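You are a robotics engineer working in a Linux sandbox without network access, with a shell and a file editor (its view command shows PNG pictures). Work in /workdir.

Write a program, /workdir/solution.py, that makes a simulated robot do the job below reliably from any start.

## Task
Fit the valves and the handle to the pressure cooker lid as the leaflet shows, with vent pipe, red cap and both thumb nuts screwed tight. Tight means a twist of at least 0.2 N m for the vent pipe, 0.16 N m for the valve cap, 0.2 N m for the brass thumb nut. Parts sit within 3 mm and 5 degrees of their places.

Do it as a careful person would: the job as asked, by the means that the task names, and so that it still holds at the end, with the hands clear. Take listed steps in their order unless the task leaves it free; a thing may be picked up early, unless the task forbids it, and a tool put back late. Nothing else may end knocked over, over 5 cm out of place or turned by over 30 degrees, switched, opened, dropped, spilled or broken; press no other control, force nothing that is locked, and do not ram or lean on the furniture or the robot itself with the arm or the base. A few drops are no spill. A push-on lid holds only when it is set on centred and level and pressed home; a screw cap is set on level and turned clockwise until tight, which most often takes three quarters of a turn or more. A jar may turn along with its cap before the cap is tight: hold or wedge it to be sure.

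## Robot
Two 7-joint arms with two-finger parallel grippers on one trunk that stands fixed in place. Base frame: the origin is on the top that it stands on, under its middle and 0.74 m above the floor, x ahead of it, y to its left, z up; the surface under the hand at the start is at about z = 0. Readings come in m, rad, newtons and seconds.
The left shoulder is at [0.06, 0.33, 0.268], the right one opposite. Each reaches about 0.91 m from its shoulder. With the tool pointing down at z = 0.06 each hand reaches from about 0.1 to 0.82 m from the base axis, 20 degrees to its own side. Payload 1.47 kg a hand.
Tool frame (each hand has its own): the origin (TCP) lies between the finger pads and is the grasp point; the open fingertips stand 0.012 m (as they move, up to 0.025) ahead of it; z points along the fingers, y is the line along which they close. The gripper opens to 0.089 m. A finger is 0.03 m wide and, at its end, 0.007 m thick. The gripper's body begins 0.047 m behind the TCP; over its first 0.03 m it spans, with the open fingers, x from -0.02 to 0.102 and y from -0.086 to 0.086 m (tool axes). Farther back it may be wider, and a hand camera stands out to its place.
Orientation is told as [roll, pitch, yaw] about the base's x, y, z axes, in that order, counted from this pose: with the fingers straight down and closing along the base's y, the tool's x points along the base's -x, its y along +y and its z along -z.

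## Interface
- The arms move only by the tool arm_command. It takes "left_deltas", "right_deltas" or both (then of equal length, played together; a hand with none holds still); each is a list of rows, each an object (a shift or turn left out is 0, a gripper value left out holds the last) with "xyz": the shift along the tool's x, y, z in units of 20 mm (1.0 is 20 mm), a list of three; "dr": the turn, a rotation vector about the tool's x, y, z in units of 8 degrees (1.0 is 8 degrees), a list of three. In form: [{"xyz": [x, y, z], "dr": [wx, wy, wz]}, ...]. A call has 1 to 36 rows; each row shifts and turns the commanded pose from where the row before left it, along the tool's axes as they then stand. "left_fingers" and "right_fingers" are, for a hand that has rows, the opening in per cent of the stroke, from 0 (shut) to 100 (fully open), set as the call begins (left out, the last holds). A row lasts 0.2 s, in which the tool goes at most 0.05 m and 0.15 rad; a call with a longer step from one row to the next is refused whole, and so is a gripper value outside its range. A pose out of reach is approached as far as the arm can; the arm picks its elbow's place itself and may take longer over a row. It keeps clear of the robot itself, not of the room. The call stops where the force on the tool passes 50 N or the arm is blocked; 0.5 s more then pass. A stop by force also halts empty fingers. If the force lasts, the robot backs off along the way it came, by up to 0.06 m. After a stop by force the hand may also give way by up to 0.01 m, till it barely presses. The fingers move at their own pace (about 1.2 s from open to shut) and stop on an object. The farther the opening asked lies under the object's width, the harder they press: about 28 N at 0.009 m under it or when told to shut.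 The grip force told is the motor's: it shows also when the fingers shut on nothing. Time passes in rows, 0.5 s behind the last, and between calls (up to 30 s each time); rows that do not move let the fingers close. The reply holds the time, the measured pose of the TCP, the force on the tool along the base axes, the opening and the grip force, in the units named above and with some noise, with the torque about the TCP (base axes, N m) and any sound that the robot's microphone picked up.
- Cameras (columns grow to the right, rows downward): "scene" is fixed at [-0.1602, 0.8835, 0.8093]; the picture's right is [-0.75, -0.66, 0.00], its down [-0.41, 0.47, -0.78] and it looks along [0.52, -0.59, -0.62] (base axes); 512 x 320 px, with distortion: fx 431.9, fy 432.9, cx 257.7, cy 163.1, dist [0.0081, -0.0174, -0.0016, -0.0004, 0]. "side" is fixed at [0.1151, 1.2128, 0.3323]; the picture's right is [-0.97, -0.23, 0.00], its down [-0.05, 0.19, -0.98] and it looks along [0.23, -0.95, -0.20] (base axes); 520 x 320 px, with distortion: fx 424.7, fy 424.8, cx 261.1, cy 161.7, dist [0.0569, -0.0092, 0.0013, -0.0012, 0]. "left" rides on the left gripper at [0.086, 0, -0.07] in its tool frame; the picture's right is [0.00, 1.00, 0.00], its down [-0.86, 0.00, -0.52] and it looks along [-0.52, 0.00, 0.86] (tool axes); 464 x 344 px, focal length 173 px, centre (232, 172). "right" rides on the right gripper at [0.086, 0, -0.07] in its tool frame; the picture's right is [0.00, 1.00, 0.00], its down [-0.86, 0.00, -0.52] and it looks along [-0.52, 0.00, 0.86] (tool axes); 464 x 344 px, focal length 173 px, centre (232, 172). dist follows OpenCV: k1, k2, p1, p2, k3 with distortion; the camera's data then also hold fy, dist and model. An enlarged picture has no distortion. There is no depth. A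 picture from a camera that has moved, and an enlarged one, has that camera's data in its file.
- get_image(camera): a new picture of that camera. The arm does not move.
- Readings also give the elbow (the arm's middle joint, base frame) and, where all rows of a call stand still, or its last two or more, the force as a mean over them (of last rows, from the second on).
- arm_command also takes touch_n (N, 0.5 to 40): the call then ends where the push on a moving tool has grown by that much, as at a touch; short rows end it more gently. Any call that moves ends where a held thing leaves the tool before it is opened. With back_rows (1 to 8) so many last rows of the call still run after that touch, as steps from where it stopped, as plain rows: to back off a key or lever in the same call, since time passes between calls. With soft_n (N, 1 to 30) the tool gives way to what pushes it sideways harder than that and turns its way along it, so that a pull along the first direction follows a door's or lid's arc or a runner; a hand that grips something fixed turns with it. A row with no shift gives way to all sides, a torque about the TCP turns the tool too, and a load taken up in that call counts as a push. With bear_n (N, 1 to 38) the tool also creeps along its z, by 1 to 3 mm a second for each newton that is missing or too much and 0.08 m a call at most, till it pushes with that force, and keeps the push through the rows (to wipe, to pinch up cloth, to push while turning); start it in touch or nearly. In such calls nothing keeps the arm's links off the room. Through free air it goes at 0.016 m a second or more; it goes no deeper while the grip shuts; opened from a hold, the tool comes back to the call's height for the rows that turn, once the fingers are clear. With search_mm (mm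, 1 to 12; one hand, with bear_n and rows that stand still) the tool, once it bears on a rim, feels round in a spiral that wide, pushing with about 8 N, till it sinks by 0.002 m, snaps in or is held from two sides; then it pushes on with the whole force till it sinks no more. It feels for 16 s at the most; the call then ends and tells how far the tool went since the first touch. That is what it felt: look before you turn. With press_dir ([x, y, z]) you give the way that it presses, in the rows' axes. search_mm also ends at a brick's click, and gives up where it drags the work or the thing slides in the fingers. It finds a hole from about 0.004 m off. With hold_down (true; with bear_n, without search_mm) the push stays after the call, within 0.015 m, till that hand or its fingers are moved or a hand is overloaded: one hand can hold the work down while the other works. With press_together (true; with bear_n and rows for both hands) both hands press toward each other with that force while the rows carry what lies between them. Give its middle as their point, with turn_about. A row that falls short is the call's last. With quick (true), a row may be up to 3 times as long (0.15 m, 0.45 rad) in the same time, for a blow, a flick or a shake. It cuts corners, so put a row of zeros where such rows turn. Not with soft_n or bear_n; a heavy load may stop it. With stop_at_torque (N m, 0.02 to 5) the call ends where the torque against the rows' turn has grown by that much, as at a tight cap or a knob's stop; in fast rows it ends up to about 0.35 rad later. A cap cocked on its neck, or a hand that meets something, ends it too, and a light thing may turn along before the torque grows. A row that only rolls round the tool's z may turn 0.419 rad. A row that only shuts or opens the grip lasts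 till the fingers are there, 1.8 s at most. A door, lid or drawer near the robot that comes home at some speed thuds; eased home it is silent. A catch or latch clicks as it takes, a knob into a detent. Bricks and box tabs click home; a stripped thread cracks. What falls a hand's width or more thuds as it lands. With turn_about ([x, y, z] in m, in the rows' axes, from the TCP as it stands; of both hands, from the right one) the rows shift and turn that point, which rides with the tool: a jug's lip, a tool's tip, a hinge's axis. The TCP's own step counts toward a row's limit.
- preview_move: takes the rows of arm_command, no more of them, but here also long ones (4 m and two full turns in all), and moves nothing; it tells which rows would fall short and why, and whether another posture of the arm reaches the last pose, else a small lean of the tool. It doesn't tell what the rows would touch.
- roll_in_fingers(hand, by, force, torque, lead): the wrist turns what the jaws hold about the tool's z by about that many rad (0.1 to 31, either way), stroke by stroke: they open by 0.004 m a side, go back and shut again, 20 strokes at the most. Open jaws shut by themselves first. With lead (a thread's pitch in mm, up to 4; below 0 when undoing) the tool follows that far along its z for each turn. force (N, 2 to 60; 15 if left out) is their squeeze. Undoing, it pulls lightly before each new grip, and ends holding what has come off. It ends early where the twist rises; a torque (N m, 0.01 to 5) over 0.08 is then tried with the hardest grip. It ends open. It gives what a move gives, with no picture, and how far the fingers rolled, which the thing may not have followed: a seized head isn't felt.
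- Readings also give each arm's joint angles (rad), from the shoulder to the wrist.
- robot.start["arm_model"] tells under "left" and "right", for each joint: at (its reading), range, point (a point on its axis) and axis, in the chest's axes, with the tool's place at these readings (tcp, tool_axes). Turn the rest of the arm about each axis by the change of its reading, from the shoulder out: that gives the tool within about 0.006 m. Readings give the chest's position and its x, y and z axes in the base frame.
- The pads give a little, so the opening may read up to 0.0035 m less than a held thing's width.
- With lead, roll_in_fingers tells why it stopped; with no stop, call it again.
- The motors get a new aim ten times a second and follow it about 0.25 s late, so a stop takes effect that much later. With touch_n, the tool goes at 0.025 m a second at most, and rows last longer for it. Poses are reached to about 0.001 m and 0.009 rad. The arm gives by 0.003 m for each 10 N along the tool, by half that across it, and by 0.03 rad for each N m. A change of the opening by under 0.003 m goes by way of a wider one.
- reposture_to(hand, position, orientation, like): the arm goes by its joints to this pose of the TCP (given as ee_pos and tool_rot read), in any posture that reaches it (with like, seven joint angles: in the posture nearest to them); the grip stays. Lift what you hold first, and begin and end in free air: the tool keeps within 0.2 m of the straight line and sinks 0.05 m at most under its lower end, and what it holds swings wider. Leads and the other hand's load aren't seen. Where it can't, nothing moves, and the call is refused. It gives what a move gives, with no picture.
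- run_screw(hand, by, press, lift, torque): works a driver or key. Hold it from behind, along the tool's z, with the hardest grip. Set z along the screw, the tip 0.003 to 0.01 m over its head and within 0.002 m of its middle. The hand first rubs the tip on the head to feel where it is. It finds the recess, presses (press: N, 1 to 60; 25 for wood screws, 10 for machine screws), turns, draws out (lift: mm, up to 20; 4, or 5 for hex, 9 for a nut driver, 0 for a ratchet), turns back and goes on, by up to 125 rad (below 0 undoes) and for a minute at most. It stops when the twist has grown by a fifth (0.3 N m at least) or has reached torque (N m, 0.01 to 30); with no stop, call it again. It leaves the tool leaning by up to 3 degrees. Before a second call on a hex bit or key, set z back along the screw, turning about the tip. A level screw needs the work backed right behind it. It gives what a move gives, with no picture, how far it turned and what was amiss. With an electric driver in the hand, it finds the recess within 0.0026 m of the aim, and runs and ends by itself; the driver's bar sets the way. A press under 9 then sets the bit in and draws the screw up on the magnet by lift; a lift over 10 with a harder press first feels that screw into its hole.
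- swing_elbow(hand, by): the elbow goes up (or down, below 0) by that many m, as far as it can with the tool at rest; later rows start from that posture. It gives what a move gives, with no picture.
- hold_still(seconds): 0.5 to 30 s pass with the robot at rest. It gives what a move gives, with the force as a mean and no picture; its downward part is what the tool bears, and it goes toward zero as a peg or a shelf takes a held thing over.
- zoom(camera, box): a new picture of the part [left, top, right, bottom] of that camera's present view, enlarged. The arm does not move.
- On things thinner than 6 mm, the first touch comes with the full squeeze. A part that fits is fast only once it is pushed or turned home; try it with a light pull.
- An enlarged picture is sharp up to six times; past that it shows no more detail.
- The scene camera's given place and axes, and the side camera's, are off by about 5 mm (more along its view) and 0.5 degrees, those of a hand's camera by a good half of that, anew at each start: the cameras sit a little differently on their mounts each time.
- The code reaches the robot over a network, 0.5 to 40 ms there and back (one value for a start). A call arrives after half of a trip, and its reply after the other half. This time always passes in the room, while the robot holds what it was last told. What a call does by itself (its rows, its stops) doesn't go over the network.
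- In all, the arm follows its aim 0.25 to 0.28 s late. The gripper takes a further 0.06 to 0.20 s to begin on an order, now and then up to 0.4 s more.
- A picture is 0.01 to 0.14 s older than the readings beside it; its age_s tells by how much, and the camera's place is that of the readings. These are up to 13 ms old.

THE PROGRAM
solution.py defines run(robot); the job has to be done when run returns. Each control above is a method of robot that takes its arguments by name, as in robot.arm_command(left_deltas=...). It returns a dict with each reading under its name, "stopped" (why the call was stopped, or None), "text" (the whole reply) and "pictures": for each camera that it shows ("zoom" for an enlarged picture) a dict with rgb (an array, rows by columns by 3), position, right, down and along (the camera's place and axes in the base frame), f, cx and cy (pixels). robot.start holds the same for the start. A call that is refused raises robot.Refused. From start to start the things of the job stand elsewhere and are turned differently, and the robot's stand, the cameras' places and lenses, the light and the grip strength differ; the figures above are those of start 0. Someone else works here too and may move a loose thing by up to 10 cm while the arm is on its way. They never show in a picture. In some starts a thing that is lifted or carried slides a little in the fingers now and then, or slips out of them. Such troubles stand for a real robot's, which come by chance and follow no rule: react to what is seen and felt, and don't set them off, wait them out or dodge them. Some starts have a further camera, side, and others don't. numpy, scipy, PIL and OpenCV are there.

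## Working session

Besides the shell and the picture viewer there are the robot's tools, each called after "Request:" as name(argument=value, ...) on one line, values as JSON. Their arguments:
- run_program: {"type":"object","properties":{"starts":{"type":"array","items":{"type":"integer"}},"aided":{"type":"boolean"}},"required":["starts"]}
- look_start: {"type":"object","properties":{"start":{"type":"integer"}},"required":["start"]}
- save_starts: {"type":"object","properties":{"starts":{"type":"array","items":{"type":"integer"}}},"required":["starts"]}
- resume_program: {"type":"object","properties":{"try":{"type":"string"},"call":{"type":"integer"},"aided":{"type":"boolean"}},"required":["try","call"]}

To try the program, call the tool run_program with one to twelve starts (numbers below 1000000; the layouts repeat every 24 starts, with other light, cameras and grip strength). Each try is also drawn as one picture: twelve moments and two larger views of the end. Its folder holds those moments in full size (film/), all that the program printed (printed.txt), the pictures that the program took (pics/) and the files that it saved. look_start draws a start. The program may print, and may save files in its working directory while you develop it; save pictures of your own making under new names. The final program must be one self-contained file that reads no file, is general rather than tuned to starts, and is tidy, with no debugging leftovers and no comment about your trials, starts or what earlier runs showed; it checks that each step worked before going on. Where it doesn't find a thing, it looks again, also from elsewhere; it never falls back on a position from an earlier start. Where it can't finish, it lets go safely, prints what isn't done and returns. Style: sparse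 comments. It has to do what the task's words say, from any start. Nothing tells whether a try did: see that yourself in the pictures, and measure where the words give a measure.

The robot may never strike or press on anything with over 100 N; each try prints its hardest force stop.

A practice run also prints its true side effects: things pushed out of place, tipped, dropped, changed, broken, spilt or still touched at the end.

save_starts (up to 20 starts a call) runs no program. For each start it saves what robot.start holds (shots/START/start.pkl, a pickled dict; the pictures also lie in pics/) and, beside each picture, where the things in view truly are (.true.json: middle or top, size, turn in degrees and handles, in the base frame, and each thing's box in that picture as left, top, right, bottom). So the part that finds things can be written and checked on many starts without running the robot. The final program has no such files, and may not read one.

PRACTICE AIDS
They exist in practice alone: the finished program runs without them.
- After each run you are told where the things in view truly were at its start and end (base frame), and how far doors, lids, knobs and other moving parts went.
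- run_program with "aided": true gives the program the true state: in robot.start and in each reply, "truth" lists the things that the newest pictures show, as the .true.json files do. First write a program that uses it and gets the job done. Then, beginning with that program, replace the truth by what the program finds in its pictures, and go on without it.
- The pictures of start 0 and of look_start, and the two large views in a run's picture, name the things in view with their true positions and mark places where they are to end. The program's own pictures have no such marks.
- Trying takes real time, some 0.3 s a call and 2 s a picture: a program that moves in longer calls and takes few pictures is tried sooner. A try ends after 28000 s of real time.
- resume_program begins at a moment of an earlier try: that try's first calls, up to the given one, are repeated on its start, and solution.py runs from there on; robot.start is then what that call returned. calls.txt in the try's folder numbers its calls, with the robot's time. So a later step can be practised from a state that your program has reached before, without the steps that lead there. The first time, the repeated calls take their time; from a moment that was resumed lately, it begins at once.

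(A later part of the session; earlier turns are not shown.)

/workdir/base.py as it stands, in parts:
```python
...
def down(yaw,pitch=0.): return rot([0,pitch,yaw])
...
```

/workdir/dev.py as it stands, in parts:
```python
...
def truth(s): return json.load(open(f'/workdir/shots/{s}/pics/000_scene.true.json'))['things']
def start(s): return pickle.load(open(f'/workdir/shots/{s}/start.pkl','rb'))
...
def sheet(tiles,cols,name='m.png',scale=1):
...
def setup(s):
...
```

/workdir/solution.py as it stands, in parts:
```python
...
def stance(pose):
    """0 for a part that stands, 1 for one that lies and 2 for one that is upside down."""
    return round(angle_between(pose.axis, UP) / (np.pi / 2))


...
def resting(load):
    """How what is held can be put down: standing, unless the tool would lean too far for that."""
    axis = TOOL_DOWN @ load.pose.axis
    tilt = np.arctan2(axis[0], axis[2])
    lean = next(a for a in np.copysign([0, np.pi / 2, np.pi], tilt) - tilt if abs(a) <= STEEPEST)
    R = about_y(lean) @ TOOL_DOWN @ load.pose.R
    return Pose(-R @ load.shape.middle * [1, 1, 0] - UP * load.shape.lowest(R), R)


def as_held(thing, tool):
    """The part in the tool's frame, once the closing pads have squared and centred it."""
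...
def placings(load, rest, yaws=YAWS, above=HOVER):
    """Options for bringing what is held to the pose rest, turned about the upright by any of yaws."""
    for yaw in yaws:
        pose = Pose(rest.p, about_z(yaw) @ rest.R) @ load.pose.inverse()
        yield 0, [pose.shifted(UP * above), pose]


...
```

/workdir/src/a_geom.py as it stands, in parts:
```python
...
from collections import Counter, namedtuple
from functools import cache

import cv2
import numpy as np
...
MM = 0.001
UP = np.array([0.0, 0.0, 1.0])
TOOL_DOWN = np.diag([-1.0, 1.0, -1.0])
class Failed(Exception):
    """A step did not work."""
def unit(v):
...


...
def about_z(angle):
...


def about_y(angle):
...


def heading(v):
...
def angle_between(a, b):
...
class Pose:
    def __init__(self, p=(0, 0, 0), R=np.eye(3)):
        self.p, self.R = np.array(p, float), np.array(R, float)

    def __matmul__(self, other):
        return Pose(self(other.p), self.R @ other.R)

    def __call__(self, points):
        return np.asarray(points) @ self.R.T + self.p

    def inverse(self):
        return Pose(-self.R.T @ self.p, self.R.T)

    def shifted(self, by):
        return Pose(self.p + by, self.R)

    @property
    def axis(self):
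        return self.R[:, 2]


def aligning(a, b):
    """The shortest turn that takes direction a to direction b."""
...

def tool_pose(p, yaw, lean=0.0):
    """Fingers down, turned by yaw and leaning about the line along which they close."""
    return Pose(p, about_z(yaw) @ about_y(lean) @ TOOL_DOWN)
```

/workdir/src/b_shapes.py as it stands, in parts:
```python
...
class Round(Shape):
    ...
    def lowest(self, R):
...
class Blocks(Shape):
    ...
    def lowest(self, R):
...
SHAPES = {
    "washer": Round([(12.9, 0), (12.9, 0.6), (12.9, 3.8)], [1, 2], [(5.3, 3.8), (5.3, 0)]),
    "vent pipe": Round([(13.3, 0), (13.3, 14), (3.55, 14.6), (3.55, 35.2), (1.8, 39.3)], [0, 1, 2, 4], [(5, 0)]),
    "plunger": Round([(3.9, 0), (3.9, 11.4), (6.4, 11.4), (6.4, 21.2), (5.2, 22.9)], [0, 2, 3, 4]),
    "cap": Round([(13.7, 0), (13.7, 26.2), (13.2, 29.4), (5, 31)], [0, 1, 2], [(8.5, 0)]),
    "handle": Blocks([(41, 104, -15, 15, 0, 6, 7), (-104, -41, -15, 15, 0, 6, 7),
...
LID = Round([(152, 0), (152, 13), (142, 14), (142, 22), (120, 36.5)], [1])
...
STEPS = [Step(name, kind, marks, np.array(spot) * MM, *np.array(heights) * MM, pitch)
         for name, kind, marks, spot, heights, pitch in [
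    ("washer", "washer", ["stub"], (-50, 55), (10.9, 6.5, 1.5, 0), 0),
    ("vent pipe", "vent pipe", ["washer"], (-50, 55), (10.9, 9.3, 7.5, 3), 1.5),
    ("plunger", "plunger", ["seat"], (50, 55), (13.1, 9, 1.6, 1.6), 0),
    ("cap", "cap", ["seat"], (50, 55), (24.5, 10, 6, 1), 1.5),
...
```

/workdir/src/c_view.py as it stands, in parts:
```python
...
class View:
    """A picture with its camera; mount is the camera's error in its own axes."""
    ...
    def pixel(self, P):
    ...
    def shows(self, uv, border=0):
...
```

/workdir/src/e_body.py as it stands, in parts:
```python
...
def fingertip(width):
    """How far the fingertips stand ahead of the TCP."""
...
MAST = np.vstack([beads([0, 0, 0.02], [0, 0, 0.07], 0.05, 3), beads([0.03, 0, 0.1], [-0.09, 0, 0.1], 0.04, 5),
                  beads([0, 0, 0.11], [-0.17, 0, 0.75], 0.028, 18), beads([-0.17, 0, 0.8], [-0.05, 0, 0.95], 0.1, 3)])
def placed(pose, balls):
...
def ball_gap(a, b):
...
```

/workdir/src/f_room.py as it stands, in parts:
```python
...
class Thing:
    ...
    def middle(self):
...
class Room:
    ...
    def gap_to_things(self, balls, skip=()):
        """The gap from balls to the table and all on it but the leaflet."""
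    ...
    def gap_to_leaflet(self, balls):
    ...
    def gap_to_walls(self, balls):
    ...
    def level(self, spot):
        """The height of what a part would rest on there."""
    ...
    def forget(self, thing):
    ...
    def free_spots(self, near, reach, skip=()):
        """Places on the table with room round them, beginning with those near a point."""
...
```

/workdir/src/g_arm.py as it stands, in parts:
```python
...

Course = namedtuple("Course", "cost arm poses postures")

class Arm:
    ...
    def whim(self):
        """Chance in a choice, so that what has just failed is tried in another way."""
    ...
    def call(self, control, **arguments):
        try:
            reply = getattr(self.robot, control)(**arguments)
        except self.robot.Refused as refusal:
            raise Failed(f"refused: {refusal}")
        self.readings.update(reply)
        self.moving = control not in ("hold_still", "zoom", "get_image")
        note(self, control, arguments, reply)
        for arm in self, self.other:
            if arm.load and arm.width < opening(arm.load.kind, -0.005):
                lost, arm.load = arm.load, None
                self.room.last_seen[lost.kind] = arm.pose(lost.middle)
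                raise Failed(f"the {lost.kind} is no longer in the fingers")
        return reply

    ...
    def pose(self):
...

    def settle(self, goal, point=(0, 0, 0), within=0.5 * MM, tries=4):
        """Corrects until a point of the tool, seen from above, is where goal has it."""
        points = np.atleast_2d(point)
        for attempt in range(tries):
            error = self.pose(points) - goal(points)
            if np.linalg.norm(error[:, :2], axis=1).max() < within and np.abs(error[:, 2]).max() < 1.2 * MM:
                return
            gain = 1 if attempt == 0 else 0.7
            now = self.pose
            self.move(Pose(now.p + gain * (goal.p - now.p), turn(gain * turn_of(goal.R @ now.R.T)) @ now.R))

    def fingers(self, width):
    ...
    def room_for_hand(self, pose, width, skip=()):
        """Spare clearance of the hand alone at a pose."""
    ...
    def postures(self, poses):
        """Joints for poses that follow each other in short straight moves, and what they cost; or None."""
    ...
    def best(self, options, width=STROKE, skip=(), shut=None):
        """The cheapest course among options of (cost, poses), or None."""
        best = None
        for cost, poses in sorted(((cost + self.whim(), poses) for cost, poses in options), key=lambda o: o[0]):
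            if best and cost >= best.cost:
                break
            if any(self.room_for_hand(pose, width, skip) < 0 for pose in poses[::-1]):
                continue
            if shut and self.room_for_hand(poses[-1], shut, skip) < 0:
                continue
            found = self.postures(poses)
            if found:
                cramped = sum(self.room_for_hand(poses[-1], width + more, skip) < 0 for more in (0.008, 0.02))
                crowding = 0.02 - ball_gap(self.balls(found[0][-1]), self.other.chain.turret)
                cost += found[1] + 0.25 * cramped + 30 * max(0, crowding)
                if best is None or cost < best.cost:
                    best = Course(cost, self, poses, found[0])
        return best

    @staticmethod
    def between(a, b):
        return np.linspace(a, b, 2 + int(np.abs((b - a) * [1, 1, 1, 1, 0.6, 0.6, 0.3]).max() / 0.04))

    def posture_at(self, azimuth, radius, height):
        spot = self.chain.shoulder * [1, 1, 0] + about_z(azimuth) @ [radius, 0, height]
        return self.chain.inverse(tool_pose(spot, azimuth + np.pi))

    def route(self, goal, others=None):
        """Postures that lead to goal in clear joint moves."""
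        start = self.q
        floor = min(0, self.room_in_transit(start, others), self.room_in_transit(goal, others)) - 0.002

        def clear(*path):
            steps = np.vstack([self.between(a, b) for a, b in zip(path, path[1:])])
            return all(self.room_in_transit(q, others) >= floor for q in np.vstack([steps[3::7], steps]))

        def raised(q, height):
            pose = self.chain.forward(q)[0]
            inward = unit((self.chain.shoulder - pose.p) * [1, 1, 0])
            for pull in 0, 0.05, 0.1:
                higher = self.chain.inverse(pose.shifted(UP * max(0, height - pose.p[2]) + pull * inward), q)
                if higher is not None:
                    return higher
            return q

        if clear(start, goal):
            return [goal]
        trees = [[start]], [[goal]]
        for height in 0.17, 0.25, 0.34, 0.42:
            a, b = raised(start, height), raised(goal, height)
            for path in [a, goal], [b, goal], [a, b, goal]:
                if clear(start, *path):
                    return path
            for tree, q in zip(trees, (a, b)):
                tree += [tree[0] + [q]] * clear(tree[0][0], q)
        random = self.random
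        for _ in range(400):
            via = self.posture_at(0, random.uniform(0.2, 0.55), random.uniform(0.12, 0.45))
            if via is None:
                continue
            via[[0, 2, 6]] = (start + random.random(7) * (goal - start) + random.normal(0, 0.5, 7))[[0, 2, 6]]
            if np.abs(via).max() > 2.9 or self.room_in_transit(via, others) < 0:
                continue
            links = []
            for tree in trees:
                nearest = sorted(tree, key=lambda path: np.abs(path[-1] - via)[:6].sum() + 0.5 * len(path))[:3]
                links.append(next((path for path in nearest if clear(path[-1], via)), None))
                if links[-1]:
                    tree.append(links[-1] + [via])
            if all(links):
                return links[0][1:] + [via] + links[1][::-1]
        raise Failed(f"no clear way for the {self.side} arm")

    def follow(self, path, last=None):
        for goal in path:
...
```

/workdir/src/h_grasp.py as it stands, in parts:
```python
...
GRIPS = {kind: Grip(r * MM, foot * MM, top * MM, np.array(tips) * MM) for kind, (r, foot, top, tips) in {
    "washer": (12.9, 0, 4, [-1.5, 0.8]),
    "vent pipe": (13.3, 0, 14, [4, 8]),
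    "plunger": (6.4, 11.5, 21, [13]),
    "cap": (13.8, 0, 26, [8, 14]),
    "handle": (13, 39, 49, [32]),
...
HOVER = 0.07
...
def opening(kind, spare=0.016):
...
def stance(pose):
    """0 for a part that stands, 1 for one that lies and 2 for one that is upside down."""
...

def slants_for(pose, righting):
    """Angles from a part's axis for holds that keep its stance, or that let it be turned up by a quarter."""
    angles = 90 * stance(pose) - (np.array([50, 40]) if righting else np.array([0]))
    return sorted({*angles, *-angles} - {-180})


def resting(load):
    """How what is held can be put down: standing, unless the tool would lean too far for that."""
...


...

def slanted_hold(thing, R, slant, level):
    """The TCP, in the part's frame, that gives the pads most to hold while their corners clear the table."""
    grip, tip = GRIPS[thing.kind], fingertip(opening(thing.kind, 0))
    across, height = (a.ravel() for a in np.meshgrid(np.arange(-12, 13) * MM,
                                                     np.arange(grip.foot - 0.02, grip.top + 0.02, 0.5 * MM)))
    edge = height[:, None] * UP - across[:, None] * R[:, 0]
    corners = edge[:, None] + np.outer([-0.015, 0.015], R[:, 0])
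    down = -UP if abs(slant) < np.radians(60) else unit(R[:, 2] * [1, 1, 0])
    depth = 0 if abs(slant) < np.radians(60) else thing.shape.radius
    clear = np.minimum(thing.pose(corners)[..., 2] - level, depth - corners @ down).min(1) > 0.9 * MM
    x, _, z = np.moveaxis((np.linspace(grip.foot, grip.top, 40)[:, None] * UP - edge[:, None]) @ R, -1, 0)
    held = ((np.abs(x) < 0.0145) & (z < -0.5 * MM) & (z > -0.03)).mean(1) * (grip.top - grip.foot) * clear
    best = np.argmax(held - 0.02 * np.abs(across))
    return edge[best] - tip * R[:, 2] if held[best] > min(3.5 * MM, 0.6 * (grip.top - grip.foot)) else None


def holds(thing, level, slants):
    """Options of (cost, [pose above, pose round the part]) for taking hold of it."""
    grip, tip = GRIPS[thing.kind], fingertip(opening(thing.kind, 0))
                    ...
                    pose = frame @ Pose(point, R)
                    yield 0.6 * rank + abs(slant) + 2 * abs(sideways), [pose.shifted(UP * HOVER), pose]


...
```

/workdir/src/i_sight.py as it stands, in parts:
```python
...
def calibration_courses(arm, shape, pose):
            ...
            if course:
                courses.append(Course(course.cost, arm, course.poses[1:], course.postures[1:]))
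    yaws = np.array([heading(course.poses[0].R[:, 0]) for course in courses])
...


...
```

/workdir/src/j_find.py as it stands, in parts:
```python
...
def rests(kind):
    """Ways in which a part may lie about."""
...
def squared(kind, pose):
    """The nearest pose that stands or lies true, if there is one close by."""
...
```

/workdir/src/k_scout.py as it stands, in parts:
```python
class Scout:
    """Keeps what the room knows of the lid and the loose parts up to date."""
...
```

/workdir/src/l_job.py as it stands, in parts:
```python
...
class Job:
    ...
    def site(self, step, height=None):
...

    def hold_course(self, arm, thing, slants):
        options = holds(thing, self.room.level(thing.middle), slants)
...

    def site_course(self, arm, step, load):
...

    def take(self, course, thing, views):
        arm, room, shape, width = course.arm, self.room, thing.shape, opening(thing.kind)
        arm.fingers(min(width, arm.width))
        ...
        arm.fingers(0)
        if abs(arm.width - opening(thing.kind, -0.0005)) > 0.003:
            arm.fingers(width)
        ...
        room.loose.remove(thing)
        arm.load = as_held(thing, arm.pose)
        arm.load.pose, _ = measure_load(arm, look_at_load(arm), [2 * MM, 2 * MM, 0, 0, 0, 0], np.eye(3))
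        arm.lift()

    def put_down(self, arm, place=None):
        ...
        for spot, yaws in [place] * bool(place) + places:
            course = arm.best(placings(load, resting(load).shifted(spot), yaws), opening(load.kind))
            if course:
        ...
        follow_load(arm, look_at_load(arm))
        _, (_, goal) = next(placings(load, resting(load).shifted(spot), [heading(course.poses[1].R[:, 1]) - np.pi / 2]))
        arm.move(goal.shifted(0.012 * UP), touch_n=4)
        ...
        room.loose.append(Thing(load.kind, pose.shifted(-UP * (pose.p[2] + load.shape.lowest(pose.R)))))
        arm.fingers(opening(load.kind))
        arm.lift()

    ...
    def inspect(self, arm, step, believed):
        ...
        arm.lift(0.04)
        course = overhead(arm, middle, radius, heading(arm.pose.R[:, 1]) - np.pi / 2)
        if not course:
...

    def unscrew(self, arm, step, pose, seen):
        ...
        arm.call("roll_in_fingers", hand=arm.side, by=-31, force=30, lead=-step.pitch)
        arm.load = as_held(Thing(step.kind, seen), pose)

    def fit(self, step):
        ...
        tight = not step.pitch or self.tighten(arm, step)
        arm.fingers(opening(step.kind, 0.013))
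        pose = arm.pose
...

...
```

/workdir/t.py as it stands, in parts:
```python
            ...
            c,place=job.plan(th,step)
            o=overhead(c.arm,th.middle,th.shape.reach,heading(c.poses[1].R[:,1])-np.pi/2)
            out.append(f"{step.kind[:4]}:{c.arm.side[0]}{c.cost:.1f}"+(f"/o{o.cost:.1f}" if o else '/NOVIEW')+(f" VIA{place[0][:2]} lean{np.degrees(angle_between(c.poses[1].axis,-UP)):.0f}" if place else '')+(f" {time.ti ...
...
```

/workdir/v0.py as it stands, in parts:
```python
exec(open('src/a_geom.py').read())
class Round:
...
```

```bash
cd /workdir; cat > t2.py <<'E'
exec(open('/workdir/dev.py').read())
def mk(s):
    room,arms=setup(s); job=Job.__new__(Job); job.room,job.arms=room,arms; job.scout=Scout(room,arms)
    for a in arms: a.calibrated=True
    for th in room.loose:
        if th.kind in('board','washer'): continue
        th.pose=squared(th.kind,th.pose); th.pose.p[2]-=min(0,th.pose.p[2]+th.shape.lowest(th.pose.R))
    return job,room,arms
if __name__=='__main__':
  for s,k,n in (0,5,0),(3,6,1),(5,1,0),(5,3,0),(16,6,1),(17,2,0),(19,1,0),(19,5,0),(22,3,0),(22,5,0),(23,5,0):
    job,room,arms=mk(s); step=STEPS[k]
    th=[t for t in room.loose if t.kind==step.kind][n]
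    for st in STEPS[:k]: room.on_lid[st.name]=(SHAPES[st.kind],Pose([*st.spot,LID.height+st.rise]))
    print(s,step.name,th.middle,'stance',stance(th.pose),'site',job.site(step).p,'spots',len(room.free_spots(th.middle,th.shape.reach,[th])))
    for a in arms:
        for r in (True,False)[not stance(th.pose):]:
            for sl in slants_for(th.pose,r):
                opts=list(holds(th,room.level(th.middle),[sl]))
                hand=[a.room_for_hand(p[1],opening(th.kind),[th]) for c,p in opts]
                c=job.hold_course(a,th,[sl])
                print('   ',a.side,sl,'opts',len(opts),'hand',np.round(max(hand,default=-1)*1000,1),'course',c and round(c.cost,1),end=';')
        d=job.site_course(a,step,Thing(th.kind,Pose([0,0,0.03],TOOL_DOWN)))
        print(' site',d and round(d.cost,1))
E
python3 t2.py
```

```text
0 first thumb nut [0.247 0.399 0.007] stance 0 site [0.422 0.115 0.043] spots 52
    left 0 opts 48 hand 10.3 course None; site 0.0
    right 0 opts 48 hand 10.3 course None; site 0.0
3 second thumb nut [0.102 0.022 0.007] stance 0 site [ 0.409 -0.089  0.043] spots 36
    left 0 opts 48 hand -11.8 course None; site 0.0
    right 0 opts 48 hand -11.8 course None; site 0.0
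5 vent pipe [0.088 0.048 0.02 ] stance 0 site [0.273 0.126 0.04 ] spots 36
    left 0 opts 48 hand -12.4 course None; site 0.8
    right 0 opts 48 hand -12.4 course None; site 0.0
5 cap [ 0.024 -0.212  0.014] stance 1 site [0.353 0.186 0.037] spots 34
    left -50 opts 1 hand -47.2 course None;    left -40 opts 1 hand -48.6 course None;    left 40 opts 1 hand -48.6 course None;    left 50 opts 1 hand -47.2 course None;    left -90 opts 0 hand -1000 course None;    left 90 opts 0 hand -1000 course None; site 0.4
    right -50 opts 1 hand -47.2 course None;    right -40 opts 1 hand -48.6 course None;    right 40 opts 1 hand -48.6 course None;    right 50 opts 1 hand -47.2 course None;    right -90 opts 0 hand -1000 course None;    right 90 opts 0 hand -1000 course None; site 0.0
16 second thumb nut [0.113 0.026 0.007] stance 0 site [ 0.461 -0.107  0.043] spots 33
    left 0 opts 48 hand -1.5 course None; site 0.0
    right 0 opts 48 hand -1.5 course None; site 0.0
17 plunger [ 0.459 -0.346  0.006] stance 1 site [ 0.247 -0.262  0.038] spots 30
    left -50 opts 0 hand -1000 course None;    left -40 opts 1 hand -10.3 course None;    left 40 opts 1 hand -16.8 course None;    left 50 opts 0 hand -1000 course None;    left -90 opts 0 hand -1000 course None;    left 90 opts 0 hand -1000 course None; site 0.2
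    right -50 opts 0 hand -1000 course None;    right -40 opts 1 hand -10.3 course None;    right 40 opts 1 hand -16.8 course None;    right 50 opts 0 hand -1000 course None;    right -90 opts 0 hand -1000 course None;    right 90 opts 0 hand -1000 course None; site None
19 vent pipe [0.098 0.058 0.02 ] stance 0 site [0.296 0.208 0.039] spots 47
    left 0 opts 48 hand -0.9 course None; site 1.0
    right 0 opts 48 hand -0.9 course None; site 0.0
19 first thumb nut [0.151 0.451 0.007] stance 0 site [0.386 0.171 0.043] spots 53
    left 0 opts 48 hand 10.3 course None; site 0.1
    right 0 opts 48 hand 10.3 course None; site 0.0
22 cap [ 0.173 -0.161  0.014] stance 1 site [0.231 0.275 0.037] spots 48
    left -50 opts 1 hand -1.3 course None;    left -40 opts 1 hand -0.9 course None;    left 40 opts 1 hand -16.6 course None;    left 50 opts 1 hand -1.3 course None;    left -90 opts 0 hand -1000 course None;    left 90 opts 0 hand -1000 course None; site None
    right -50 opts 1 hand -1.3 course None;    right -40 opts 1 hand -0.9 course None;    right 40 opts 1 hand -16.6 course None;    right 50 opts 1 hand -1.3 course None;    right -90 opts 0 hand -1000 course None;    right 90 opts 0 hand -1000 course None; site 0.8
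22 first thumb nut [0.19  0.418 0.007] stance 0 site [0.319 0.138 0.043] spots 50
    left 0 opts 48 hand 10.3 course None; site 0.5
    right 0 opts 48 hand 10.3 course None; site 0.0
23 first thumb nut [ 0.078 -0.241  0.007] stance 0 site [ 0.443 -0.278  0.043] spots 32
    left 0 opts 48 hand -10.7 course None; site None
    right 0 opts 48 hand -10.7 course None; site 0.0
```

```bash
cd /workdir; python3 - <<'E'
s=open('src/h_grasp.py').read()
a=s.index('def slants_for('); b=s.index('def resting(')
s=s[:a]+'''def slants_for(pose, righting):
    """Angles from a part's axis for holds that keep its stance, or that let it be turned up by a quarter."""
    angles = 90 * stance(pose) - np.array([50, 40] if righting else [0, 12, -12, 24, -24, 36, -36])
    return sorted({*angles, *-angles} - {-180})


'''+s[b:]
a=s.index('def slanted_hold('); b=s.index('def holds(')
s=s[:a]+'''def slanted_hold(thing, R, slant, level):
    """The TCP, in the part's frame, that gives the pads most to hold while their corners clear the table,
    both as the part rests now and as it will be put down."""
    grip, radial = GRIPS[thing.kind], np.cross(R[:, 1], UP)
    out, height = np.meshgrid(np.arange(-20, 20, 0.5) * MM, np.arange(grip.foot - 0.02, grip.top + 0.02, 0.5 * MM))
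    edge = np.outer(height, UP) + np.outer(out, radial)
    corners = edge[:, None] + np.outer([-0.015, 0.015], R[:, 0])
    then = resting(Thing(thing.kind, Pose(R=R.T)))
    clear = np.minimum(thing.pose(corners)[..., 2] - level, then(corners)[..., 2]).min(1) > 1.2 * MM
    x, _, z = np.moveaxis((np.linspace(grip.foot, grip.top, 20)[:, None] * UP - edge[:, None]) @ R, -1, 0)
    depth = np.clip(np.min([0.015 - np.abs(x), -z, 0.028 + z], axis=0), 0, 8 * MM) * clear[:, None]
    best = np.argmax(np.sqrt(depth).mean(1))
    if (depth[best] > 0).mean() * (grip.top - grip.foot) < 2.5 * MM:
        return None
    return edge[best] - fingertip(opening(thing.kind, 0)) * R[:, 2]


'''+s[b:]
s=s.replace("slanted_hold(thing, R, slant, level)","slanted_hold(thing, R, level)")
s=s.replace('''                    yield 0.6 * rank + abs(slant) + 2 * abs(sideways), [pose.shifted(UP * HOVER), pose]''',
'''                    yield 0.6 * rank + 2 * np.arccos(min(1, -forward)), [pose.shifted(UP * HOVER), pose]''')
open('src/h_grasp.py','w').write(s)
E
cat > t3.py <<'E'
from t2 import *
for s,k,n in (17,2,0),(22,3,0),(5,3,0):
    job,room,arms=mk(s); step=STEPS[k]
    th=[t for t in room.loose if t.kind==step.kind][n]; a=arms[1]
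    print(s,th.middle,th.pose.axis,[(t.kind,t.middle) for t in room.loose if np.linalg.norm(t.middle-th.middle)<0.13])
    for sl in slants_for(th.pose,True)+slants_for(th.pose,False):
        t0=time.time()
        for c,(p0,pose) in holds(th,0,[sl]):
            w=opening(th.kind); hand,fingers=(placed(pose,f(round(w,3))) for f in (hand_balls,finger_balls)); both=np.vstack([hand,fingers])
            print('  ',sl,'fingers',round(room.gap_to_things(fingers,[th]),4),'hand',round(room.gap_to_things(hand,[th]),4),'floor',(hand[:,2]-hand[:,3]).min().round(4),'leaf',room.gap_to_leaflet(both).round(3),'wall',np.round(room.gap_to_walls(both),3),'fixed',ball_gap(both,np.vstack([MAST,a.chain.column,a.other.chain.column])).round(3),'held',(pose.inverse()(th.middle)*1000).round(1),[bool(job.hold_course(b,th,[sl])) for b in arms],round(time.time()-t0,2))
E
python3 t3.py
```

```text
17 [ 0.459 -0.346  0.006] [-0.766 -0.643  0.   ] [('washer', array([ 0.545, -0.384,  0.018])), ('plunger', array([ 0.459, -0.346,  0.006])), ('board', array([ 0.551, -0.437,  0.01 ]))]
   -50 fingers -0.0092 hand -0.0011 floor 0.0354 leaf 0.168 wall 0.371 fixed 0.193 held [-1.7 -0.  29.8] [False, False] 0.06
   -40 fingers -0.0093 hand -0.006 floor 0.0218 leaf 0.17 wall 0.383 fixed 0.182 held [-5.3 -0.  29.2] [False, False] 0.07
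   40 fingers -0.0093 hand -0.0124 floor -0.0124 leaf 0.17 wall 0.383 fixed 0.182 held [ 5.3  0.  29.2] [False, False] 0.06
   50 fingers -0.0092 hand -0.0011 floor 0.0082 leaf 0.168 wall 0.383 fixed 0.193 held [ 1.7  0.  29.8] [False, False] 0.07
   -126 fingers -0.0071 hand 0.0009 floor 0.0166 leaf 0.069 wall 0.196 fixed 0.296 held [14.9  0.  19.5] [False, False] 0.06
   -114 fingers -0.0078 hand 0.0036 floor 0.0394 leaf 0.087 wall 0.247 fixed 0.295 held [13.7  0.  20.4] [False, False] 0.05
   -102 fingers -0.0082 hand 0.0041 floor 0.0406 leaf 0.107 wall 0.282 fixed 0.295 held [12.3 -0.  20.7] [False, False] 0.05
   -90 fingers -0.0087 hand 0.0023 floor 0.0388 leaf 0.12 wall 0.287 fixed 0.287 held [-0.4 -0.  20.4] [False, False] 0.04
   -78 fingers -0.0082 hand 0.0041 floor 0.0406 leaf 0.145 wall 0.306 fixed 0.263 held [-3.  -0.  22.7] [False, False] 0.05
   -66 fingers -0.0078 hand 0.0036 floor 0.0401 leaf 0.157 wall 0.329 fixed 0.229 held [-4.9 -0.  24.3] [False, False] 0.04
   -54 fingers -0.0075 hand 0.0008 floor 0.0373 leaf 0.16 wall 0.354 fixed 0.203 held [-7.2  0.  25.1] [False, False] 0.04
   54 fingers -0.0075 hand 0.0008 floor 0.0166 leaf 0.16 wall 0.375 fixed 0.203 held [ 7.2  0.  25.1] [False, False] 0.04
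   66 fingers -0.0078 hand 0.0036 floor 0.0394 leaf 0.157 wall 0.364 fixed 0.229 held [ 4.9  0.  24.3] [False, False] 0.04
   78 fingers -0.0082 hand 0.0041 floor 0.0406 leaf 0.154 wall 0.339 fixed 0.256 held [ 3.   0.  22.7] [False, False] 0.05
   90 fingers -0.0087 hand 0.0023 floor 0.0388 leaf 0.154 wall 0.317 fixed 0.269 held [ 0.4  0.  20.4] [False, False] 0.04
   102 fingers -0.0082 hand 0.0041 floor 0.0406 leaf 0.142 wall 0.301 fixed 0.274 held [-12.3   0.   20.7] [False, False] 0.04
   114 fingers -0.0078 hand 0.0036 floor 0.0401 leaf 0.119 wall 0.247 fixed 0.289 held [-13.7   0.   20.4] [False, False] 0.05
   126 fingers -0.0071 hand 0.0009 floor 0.0373 leaf 0.094 wall 0.196 fixed 0.296 held [-14.9   0.   19.5] [False, False] 0.05
22 [ 0.173 -0.161  0.014] [-0.974  0.225  0.   ] [('vent pipe', array([ 0.199, -0.197,  0.02 ])), ('cap', array([ 0.173, -0.161,  0.014])), ('board', array([ 0.211, -0.059,  0.01 ]))]
   -50 fingers -0.0014 hand 0.0286 floor 0.0364 leaf 0.259 wall 0.313 fixed 0.048 held [-0.3  0.  21.5] [False, False] 0.08
   -40 fingers -0.0009 hand 0.0213 floor 0.0213 leaf 0.261 wall 0.314 fixed 0.039 held [-2.1 -0.  20.9] [False, False] 0.08
   40 fingers -0.0009 hand -0.0128 floor -0.0128 leaf 0.261 wall 0.314 fixed 0.039 held [ 2.1  0.  20.9] [False, False] 0.07
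   50 fingers -0.0014 hand 0.0082 floor 0.0082 leaf 0.259 wall 0.313 fixed 0.048 held [ 0.3 -0.  21.5] [False, False] 0.07
   -126 fingers -0.0012 hand -0.0001 floor 0.0161 leaf 0.159 wall 0.285 fixed 0.106 held [ 2.   0.  19.3] [False, False] 0.07
   -114 fingers 0.0009 hand 0.0049 floor 0.0394 leaf 0.174 wall 0.295 fixed 0.105 held [-1.1  0.  18.9] [False, False] 0.08
   -102 fingers -0.0003 hand 0.0103 floor 0.0419 leaf 0.194 wall 0.299 fixed 0.1 held [-2.4  0.  16.3] [False, False] 0.07
   -90 fingers -0.0009 hand 0.0186 floor 0.0441 leaf 0.218 wall 0.302 fixed 0.093 held [-2.5  0.  17. ] [False, False] 0.07
   -78 fingers -0.0014 hand 0.0253 floor 0.0419 leaf 0.242 wall 0.305 fixed 0.087 held [-2.5  0.  15.3] [False, False] 0.07
   -66 fingers -0.001 hand 0.0332 floor 0.0413 leaf 0.25 wall 0.308 fixed 0.081 held [-3.5  0.  16.9] [False, False] 0.07
   -54 fingers -0.0002 hand 0.0299 floor 0.0379 leaf 0.251 wall 0.31 fixed 0.061 held [-6.   0.  16.3] [False, False] 0.07
   54 fingers -0.0002 hand 0.0161 floor 0.0161 leaf 0.251 wall 0.31 fixed 0.061 held [ 6.  -0.  16.3] [False, False] 0.07
   66 fingers -0.001 hand 0.0332 floor 0.0394 leaf 0.25 wall 0.308 fixed 0.079 held [ 3.5 -0.  16.9] [False, False] 0.08
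   78 fingers -0.0014 hand 0.0253 floor 0.0419 leaf 0.248 wall 0.305 fixed 0.085 held [ 2.5 -0.  15.3] [False, False] 0.08
   90 fingers -0.0017 hand 0.0162 floor 0.0401 leaf 0.246 wall 0.302 fixed 0.093 held [ 2.5 -0.  13. ] [False, False] 0.07
   102 fingers -0.0003 hand 0.0103 floor 0.0419 leaf 0.228 wall 0.299 fixed 0.1 held [ 2.4 -0.  16.3] [False, False] 0.07
   114 fingers 0.0009 hand 0.0049 floor 0.0413 leaf 0.206 wall 0.295 fixed 0.105 held [ 1.1  0.  18.9] [False, False] 0.08
   126 fingers -0.0012 hand -0.0001 floor 0.0379 leaf 0.184 wall 0.285 fixed 0.106 held [-2.  -0.  19.3] [False, False] 0.07
5 [ 0.024 -0.212  0.014] [ 0.656 -0.755  0.   ] [('cap', array([ 0.024, -0.212,  0.014])), ('board', array([ 0.091, -0.123,  0.01 ]))]
   -50 fingers 0.0031 hand 0.0261 floor 0.0364 leaf 0.287 wall 0.197 fixed -0.044 held [-0.3  0.  21.5] [False, False] 0.06
   -40 fingers 0.0025 hand 0.0213 floor 0.0213 leaf 0.287 wall 0.164 fixed -0.046 held [-2.1  0.  20.9] [False, False] 0.06
   40 fingers 0.0025 hand -0.0128 floor -0.0128 leaf 0.287 wall 0.164 fixed -0.046 held [ 2.1  0.  20.9] [False, False] 0.06
   50 fingers 0.0031 hand 0.0082 floor 0.0082 leaf 0.287 wall 0.197 fixed -0.044 held [ 0.3  0.  21.5] [False, False] 0.06
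   -126 fingers 0.0029 hand 0.0161 floor 0.0161 leaf 0.28 wall 0.229 fixed 0.026 held [ 2.   0.  19.3] [True, True] 0.08
   -114 fingers 0.0032 hand 0.0289 floor 0.0394 leaf 0.281 wall 0.229 fixed 0.038 held [-1.1  0.  18.9] [True, True] 0.08
   -102 fingers 0.0032 hand 0.0267 floor 0.0419 leaf 0.282 wall 0.228 fixed 0.024 held [-2.4  0.  16.3] [True, False] 0.07
   -90 fingers 0.005 hand 0.0278 floor 0.0441 leaf 0.283 wall 0.227 fixed 0.005 held [-2.5  0.  17. ] [True, False] 0.07
   -78 fingers 0.0032 hand 0.0258 floor 0.0419 leaf 0.284 wall 0.226 fixed -0.021 held [-2.5  0.  15.3] [False, False] 0.06
   -66 fingers 0.0032 hand 0.0253 floor 0.0413 leaf 0.285 wall 0.225 fixed -0.045 held [-3.5  0.  16.9] [False, False] 0.06
   -54 fingers 0.0029 hand 0.0234 floor 0.0379 leaf 0.286 wall 0.22 fixed -0.046 held [-6.   0.  16.3] [False, False] 0.06
   54 fingers 0.0029 hand 0.0161 floor 0.0161 leaf 0.286 wall 0.22 fixed -0.046 held [ 6.  -0.  16.3] [False, False] 0.06
   66 fingers 0.0032 hand 0.0253 floor 0.0394 leaf 0.285 wall 0.225 fixed -0.045 held [ 3.5  0.  16.9] [False, False] 0.06
   78 fingers 0.0032 hand 0.0258 floor 0.0419 leaf 0.284 wall 0.226 fixed -0.021 held [ 2.5  0.  15.3] [False, False] 0.06
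   90 fingers 0.0031 hand 0.0241 floor 0.0401 leaf 0.283 wall 0.227 fixed -0.014 held [ 2.5  0.  13. ] [False, False] 0.06
   102 fingers 0.0032 hand 0.0267 floor 0.0419 leaf 0.282 wall 0.228 fixed -0.002 held [ 2.4  0.  16.3] [False, False] 0.06
   114 fingers 0.0032 hand 0.0289 floor 0.0413 leaf 0.281 wall 0.229 fixed 0.016 held [ 1.1 -0.  18.9] [True, False] 0.07
   126 fingers 0.0029 hand 0.0292 floor 0.0379 leaf 0.28 wall 0.229 fixed 0.026 held [-2.   0.  19.3] [True, False] 0.07
```

```bash
cd /workdir; python3 -c "
from t2 import *
job,room,arms=mk(17)
th=[t for t in room.loose if t.kind=='plunger'][0]; b=[t for t in room.loose if t.kind=='board'][0]
print(b.pose.inverse()(th.middle), b.pose.R.T@th.pose.axis, [t for t in truth(17) if 'plunger' in t['name']])
tiles=[]
for cam,p in start(17)['pictures'].items():
    v=View(p); u=v.pixel(th.middle).astype(int)
    if v.shows(u[None].astype(float),25)[0]: tiles.append(cv2.resize(v.rgb[u[1]-25:u[1]+25,u[0]-25:u[0]+25],None,fx=8,fy=8,interpolation=cv2.INTER_CUBIC))
sheet(tiles,3)
"
```

```text
[-0.128 -0.016  0.006] [ 0.035 -0.999  0.   ] [{'name': 'valve plunger', 'centre': [0.459, -0.346, 0.006], 'size': [0.013, 0.013, 0.022], 'yaw': -140.0, 'tilt': 90, 'foot_top_z': [-0.003, 0.016], 'box': [297, 239, 306, 248]}]
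```

View /workdir/m.png

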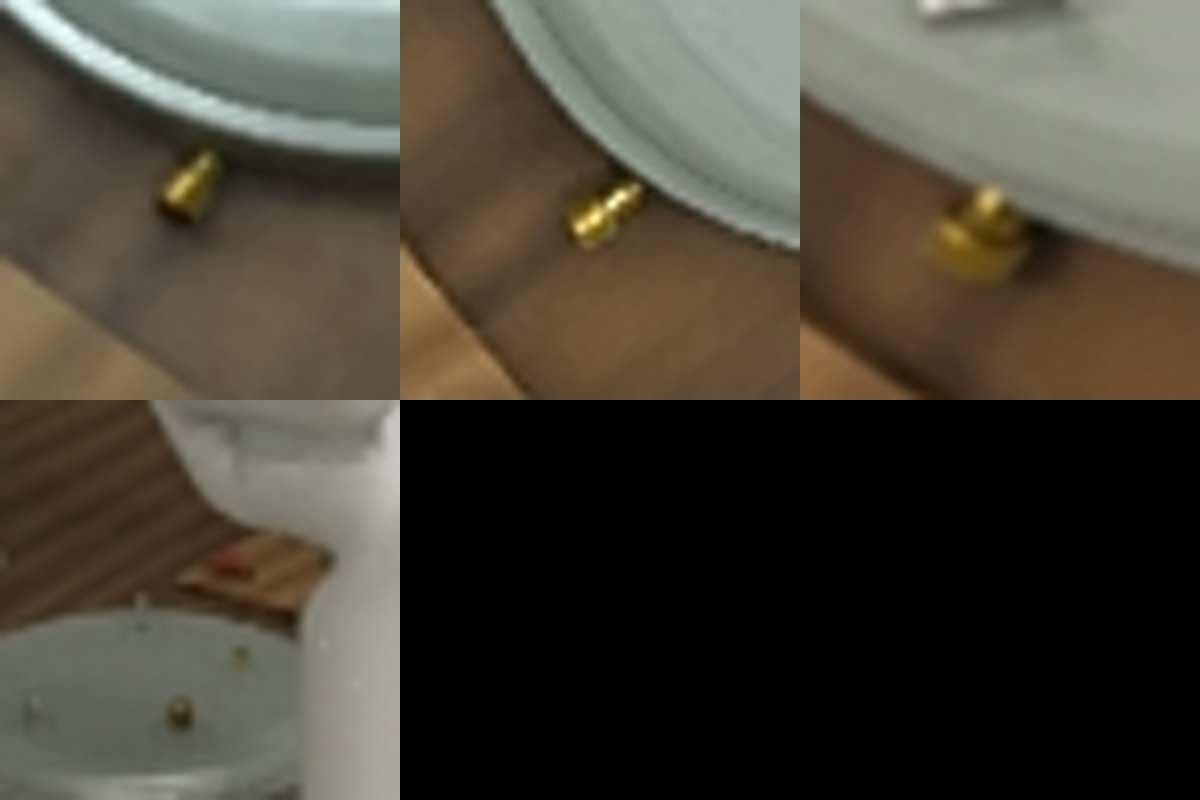

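```bash
cd /workdir; cat > src/h_grasp.py <<'E'


# ---------------------------------------------------------------- ways to hold and to put down

Grip = namedtuple("Grip", "span foot top tips")  # width and heights of the band for the pads; heights for the fingertips
GRIPS = {kind: Grip(span * MM, foot * MM, top * MM, np.array(tips) * MM) for kind, (span, foot, top, tips) in {
    "washer": (25.3, 0, 4, [-1.5, 0.8]),
    "vent pipe": (26.6, 0, 14, [4, 8]),
    "plunger": (12.8, 11.5, 21, [13]),
    "cap": (27.6, 0, 26, [8, 14]),
    "handle": (26, 39, 49, [32]),
    "handle leg": (9, 12, 32, []),
    "nut": (25.3, 0, 15, [5, 9]),
    "weight": (31.8, 0, 19, [5, 11])}.items()}
LEGS = [Pose([x * MM, 0, 0], about_z(np.pi / 2)) for x in (-45.5, 45.5)]
HOVER = 0.07
STEEPEST = np.radians(53)
YAWS = np.radians(np.arange(0, 360, 15))


def stance(pose):
    """0 for a part that stands, 1 for one that lies and 2 for one that is upside down."""
    return round(angle_between(pose.axis, UP) / (np.pi / 2))


def held(thing, tool):
    return Thing(thing.kind, tool.inverse() @ thing.pose)


def span(load):
    """How wide a held part is between the pads."""
    x, _, z = np.abs(load.pose.R[1]) > 0.7
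    return load.shape.height if z else GRIPS["handle leg" if x and load.kind == "handle" else load.kind].span


def resting(load):
    """How what is held can be put down: standing, unless the tool would lean too far for that."""
    axis, lean = TOOL_DOWN @ load.pose.axis, 0
    if abs(axis[1]) < 0.7:
        tilt = np.arctan2(axis[0], axis[2])
        lean = next(a for a in np.copysign([0, np.pi / 2, np.pi], tilt) - tilt if abs(a) <= STEEPEST)
    R = about_y(lean) @ TOOL_DOWN @ load.pose.R
    return Pose(-R @ load.shape.middle * [1, 1, 0] - UP * load.shape.lowest(R), R)


def grip_frames(thing):
    """The band for the pads, and its frames: z along it, y the line along which the pads close."""
    pose = thing.pose
    if thing.kind == "handle":
        grip, frames = ("handle leg", [pose @ leg for leg in LEGS]) if stance(pose) else ("handle", [pose])
        return GRIPS[grip], [frame @ Pose(R=about_z(spin)) for frame in frames for spin in (0, np.pi)]
    y = unit(np.cross(UP, pose.axis) + [0, 1e-9, 0])
    frame = Pose(pose.p, np.c_[np.cross(y, pose.axis), y, pose.axis])
    return GRIPS[thing.kind], [frame @ Pose(R=about_z(spin)) for spin in YAWS]


def approach(cost, pose):
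    return cost + 2 * angle_between(pose.axis, -UP), [pose.shifted(UP * HOVER), pose]


def axial_holds(thing):
    """Options of (cost, [pose above, pose round the part]) for holding a standing part along its axis."""
    grip, frames = grip_frames(thing)
    return [approach(0.6 * rank, frame @ Pose(UP * (height + fingertip(grip.span)), TOOL_DOWN))
            for frame in frames if abs(frame.R[2, 1]) < 0.4 for rank, height in enumerate(grip.tips)]


def slanted_holds(thing, level, slant):
    """The same at an angle to its axis. The pads get as much to hold as they can while their corners clear the
    table, both as the part rests now and as it will be put down."""
    grip, frames = grip_frames(thing)
    R = about_y(slant) @ TOOL_DOWN
    out, height = np.meshgrid(np.arange(-20, 20, 0.5) * MM, np.arange(grip.foot - 0.02, grip.top + 0.02, 0.5 * MM))
    edge = np.c_[out.ravel(), np.zeros(out.size), height.ravel()]
    corners = edge[:, None] + np.outer([-0.015, 0.015], R[:, 0])
    x, _, z = np.moveaxis((np.linspace(grip.foot, grip.top, 20)[:, None] * UP - edge[:, None]) @ R, -1, 0)
    depth = np.clip(np.min([0.015 - np.abs(x), -z, 0.028 + z], axis=0), 0, 8 * MM)
    merit = np.sqrt(depth).mean(1) * ((depth > 0).mean(1) * (grip.top - grip.foot) > 2.2 * MM)
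    options = []
    for frame in frames:
        _, sideways, forward = (frame.R @ R)[2]
        if forward < -np.cos(STEEPEST) and abs(sideways) < 0.1:
            then = resting(held(thing, frame @ Pose(R=R))) @ thing.pose.inverse() @ frame
            clear = np.minimum(frame(corners)[..., 2] - level, then(corners)[..., 2]).min(1) > 1.2 * MM
            for cost, wanted in (0, True), (1, x.mean(1) > 0.01), (1, x.mean(1) < -0.01):
                rated = merit * clear * wanted
                if rated.any():
                    tcp = edge[rated.argmax()] - fingertip(grip.span) * R[:, 2]
                    options.append(approach(cost, frame @ Pose(tcp, R)))
    return options


def end_holds(thing, level):
    """The same with the pads on the two ends of a lying part, for when something stands close beside it."""
    tcp = np.array([*thing.middle[:2], level + 1.5 * MM + fingertip(thing.shape.height)])
    tools = [tool_pose(tcp, heading(thing.pose.axis) + quarter) for quarter in (-np.pi / 2, np.pi / 2)]
    return [approach(2 + 100 * abs(aside), tool.shifted(aside * tool.R[:, 0]))
            for tool in tools for aside in np.array([0, 6, -6, 11, -11]) * MM]


def other_holds(thing, level, righting):
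    """Groups of holds that let a part be turned up by a quarter, or else be moved as it rests."""
    angles = 90 * stance(thing.pose) - np.array([50, 40] if righting else [0, 12, -12, 24, -24, 36, -36])
    groups = [slanted_holds(thing, level, slant) for slant in np.radians(sorted({*angles, *-angles} - {-180}))]
    if not righting and stance(thing.pose) == 1 and thing.kind != "handle":
        groups.append(end_holds(thing, level))
    return [group for group in groups if group]


def placings(load, rest, yaws=YAWS, above=HOVER):
    """Options for bringing what is held to the pose rest, turned about the upright by any of yaws."""
    poses = [Pose(rest.p, about_z(yaw) @ rest.R) @ load.pose.inverse() for yaw in yaws]
    return [(0, [pose.shifted(UP * above), pose]) for pose in poses]
E
python3 - <<'E'
s=open('src/g_arm.py').read()
s=s.replace('namedtuple("Course", "cost arm poses postures")','namedtuple("Course", "cost arm poses postures width")')
s=s.replace("best = Course(cost, self, poses, found[0])","best = Course(cost, self, poses, found[0], width)")
s=s.replace("arm.width < opening(arm.load.kind, -0.005)","arm.width < span(arm.load) - 0.005")
s=s.replace('''    @property
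    def q(self):''','''    @property
    def yaw(self):
        return yaw_of(self.pose)

    @property
    def q(self):''')
s=s.replace('''    def settle(self''','''    def settle(self''')
open('src/g_arm.py','w').write(s)
s=open('src/a_geom.py').read()
s=s.replace('''def tool_pose(p, yaw, lean=0.0):
    """Fingers down, turned by yaw and leaning about the line along which they close."""
    return Pose(p, about_z(yaw) @ about_y(lean) @ TOOL_DOWN)
''','''def tool_pose(p, yaw):
    return Pose(p, about_z(yaw) @ TOOL_DOWN)


def yaw_of(tool):
    return heading(tool.R[:, 1]) - np.pi / 2
''')
open('src/a_geom.py','w').write(s)
s=open('src/i_sight.py').read()
s=s.replace("courses.append(Course(course.cost, arm, course.poses[1:], course.postures[1:]))","courses.append(course._replace(poses=course.poses[1:], postures=course.postures[1:]))")
open('src/i_sight.py','w').write(s)

s=open('src/l_job.py').read()
a=s.index('    def hold_course('); b=s.index('    def take(')
s=s[:a]+'''    @staticmethod
    def hold_course(arm, thing, options):
        width = span(held(thing, options[0][1][1]))
        for penalty, spare in (0, 0.016), (1.5, 0.008):
            course = arm.best(options, width + spare, [thing], width)
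            if course:
                return course._replace(cost=course.cost + penalty)
        return None

    def site_course(self, arm, step, load):
        yaws = (0, np.pi) if step.kind == "handle" else YAWS
        options = placings(load, self.site(step, step.rise + 0.003), yaws, step.meets - step.rise + 0.027)
        return arm.best(options, span(load) + 0.008, step.marks)

    def direct(self, thing, step):
        """The cheapest hold in which the same arm can bring a part to its place."""
        rated, options = [], stance(thing.pose) == 0 and axial_holds(thing)
        for arm in self.arms:
            course = options and arm.calibrated and self.hold_course(arm, thing, options)
            onward = course and self.site_course(arm, step, held(thing, course.poses[1]))
            if onward:
                rated.append((course.cost + onward.cost + 2 * arm.whim(), course))
        return min(rated, key=lambda r: r[0])[1] if rated else None

    def indirect(self, thing, righting):
        groups = other_holds(thing, self.room.level(thing.middle), righting)
        courses = [self.hold_course(arm, thing, options) for arm in self.arms for options in groups]
        return sorted(filter(None, courses), key=lambda course: course.cost)

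    def promising(self, thing, pose, step):
        """Whether a part could be fitted, or turned further up, if it had that pose."""
        true, thing.pose = thing.pose, pose
        found = self.indirect(thing, True) if stance(pose) else self.direct(thing, step)
        thing.pose = true
        return bool(found)

    def plan(self, thing, step):
        """A way to take a part; and, unless it can go straight to its place, where to put it down first."""
        course = self.direct(thing, step)
        if course:
            return course, None
        spots = self.room.free_spots((thing.middle + self.site(step).p) / 2, thing.shape.reach, [thing])
        for righting in (True, False) if stance(thing.pose) else (False,):
            courses = self.indirect(thing, righting)[:4]
            for spot, course in product(spots, courses):
                load = held(thing, course.poses[1])
                rest = resting(load).shifted(spot)
                for yaws in YAWS[::2, None] if stance(rest) == 1 or thing.kind == "handle" else [YAWS]:
                    placing = course.arm.best(placings(load, rest, yaws), course.width, [thing])
                    if placing and placing.cost < 1.5 and self.promising(thing, placing.poses[1] @ load.pose, step):
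                        return course, (spot, yaws)
        self.room.forget(thing)
        raise Failed(f"no way to take hold of the {thing.kind}")

'''+s[b:]
s=s.replace("arm, room, shape, width = course.arm, self.room, thing.shape, opening(thing.kind)","arm, room, shape, width = course.arm, self.room, thing.shape, course.width")
s=s.replace('''        if abs(arm.width - opening(thing.kind, -0.0005)) > 0.003:''','''        load = held(thing, goal)
        if abs(arm.width - span(load)) > 0.003:''')
s=s.replace('''        arm.load = as_held(thing, arm.pose)
''','''        load.pose.p += arm.pose.inverse()(goal.p) * [1, 0, 1]
        arm.load = load
''')
s=s.replace("yaws), opening(load.kind))","yaws), span(load) + 0.016)")
s=s.replace("        _, (_, goal) = next(placings(load, resting(load).shifted(spot), [heading(course.poses[1].R[:, 1]) - np.pi / 2]))","        [(_, (_, goal))] = placings(load, resting(load).shifted(spot), [arm.yaw])")
s=s.replace("arm.fingers(opening(load.kind))","arm.fingers(span(load) + 0.016)")
s=s.replace("heading(course.poses[1].R[:, 1]) - np.pi / 2","yaw_of(course.poses[1])").replace("heading(arm.pose.R[:, 1]) - np.pi / 2","arm.yaw")
s=s.replace("arm.load = as_held(Thing(step.kind, seen), pose)","arm.load = held(Thing(step.kind, seen), pose)")
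s=s.replace("arm.fingers(opening(step.kind, 0.013))","arm.fingers(GRIPS[step.kind].span + 0.013)")
open('src/l_job.py','w').write(s)
s=open('src/a_geom.py').read()
s=s.replace("from functools import cache\n","from functools import cache\nfrom itertools import product\n")
open('src/a_geom.py','w').write(s)
s=open('t.py').read().replace("heading(c.poses[1].R[:,1])-np.pi/2","yaw_of(c.poses[1])")
open('t.py','w').write(s)
E
grep -n "opening(" src/*; python3 t.py $(seq 0 11) > a.txt 2>&1 & python3 t.py $(seq 12 23) > b.txt 2>&1; wait; cat a.txt b.txt | grep -E "VIA|FAIL|NOVIEW|rror|line"
```

```text
0 wash:l0.0/o0.0 vent:r0.0/o0.0 plun:r0.0/o0.0 cap:r2.4/o0.8 hand:l0.2/o0.2 nut:r0.9/o0.2 VIA[0.32 0.44] lean24 22s nut:l0.2/o0.7 weig:r0.0/o0.0
3 wash:r0.0/o0.1 vent:r0.0/o0.0 plun:r0.0/o0.0 cap:r0.0/o0.0 hand:r0.0/o0.2 nut:l1.3/o0.3 nut:r0.9/o1.2 VIA[ 0.26 -0.02] lean24 8s weig:r0.0/o0.1
5 wash:l0.0/o0.0 vent:r0.8/o0.8 VIA[0.1  0.08] lean24 6s plun:l0.0/o0.0 cap:l1.7/o0.8 VIA[ 0.18 -0.02] lean24 hand:l0.1/o0.2 nut:l0.0/o0.0 nut:r3.2/o1.8 weig:l0.0/o0.0
16 wash:r0.1/o0.1 vent:r0.0/o0.0 plun:l0.0/o0.1 cap:r0.0/o0.0 hand:r0.0/o0.0 nut:r0.0/o0.0 nut:r0.4/o1.0 VIA[0.22 0.02] lean12 7s weig:r0.0/o0.0
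17 wash:r0.0/o0.0 vent:r0.0/o0.0 plun:r2.7/o0.2 VIA[ 0.36 -0.48] lean0 cap:r0.4/o0.0 VIA[ 0.14 -0.14] lean12 137s hand:l0.3/o0.2 nut:r0.1/o0.8 nut:l2.5/o0.6 weig:r0.0/o0.0
19 wash:r0.1/o0.1 vent:r0.0/o0.5 VIA[0.38 0.  ] lean0 7s plun:r0.0/o0.0 cap:l0.0/o0.0 hand:l0.0/o0.1 nut:l1.9/o2.8 VIA[0.34 0.5 ] lean36 15s nut:l1.4/o2.0 weig:r2.0/o0.1
22 wash:r0.2/o0.5 vent:l0.4/o0.0 plun:r0.0/o0.7 cap:l4.6/o0.2 VIA[0.1  0.08] lean50 hand:l0.7/o0.8 nut:r1.5/o1.6 VIA[0.36 0.44] lean36 16s nut:l1.0/o1.5
23 wash:r0.1/o0.1 vent:r0.0/o0.0 plun:r0.0/o0.0 cap:r0.0/o0.4 hand:r0.1/o0.1 nut:l1.4/o2.4 VIA[ 0.18 -0.1 ] lean36 16s nut:l0.3/o1.1 weig:r0.0/o0.0
```

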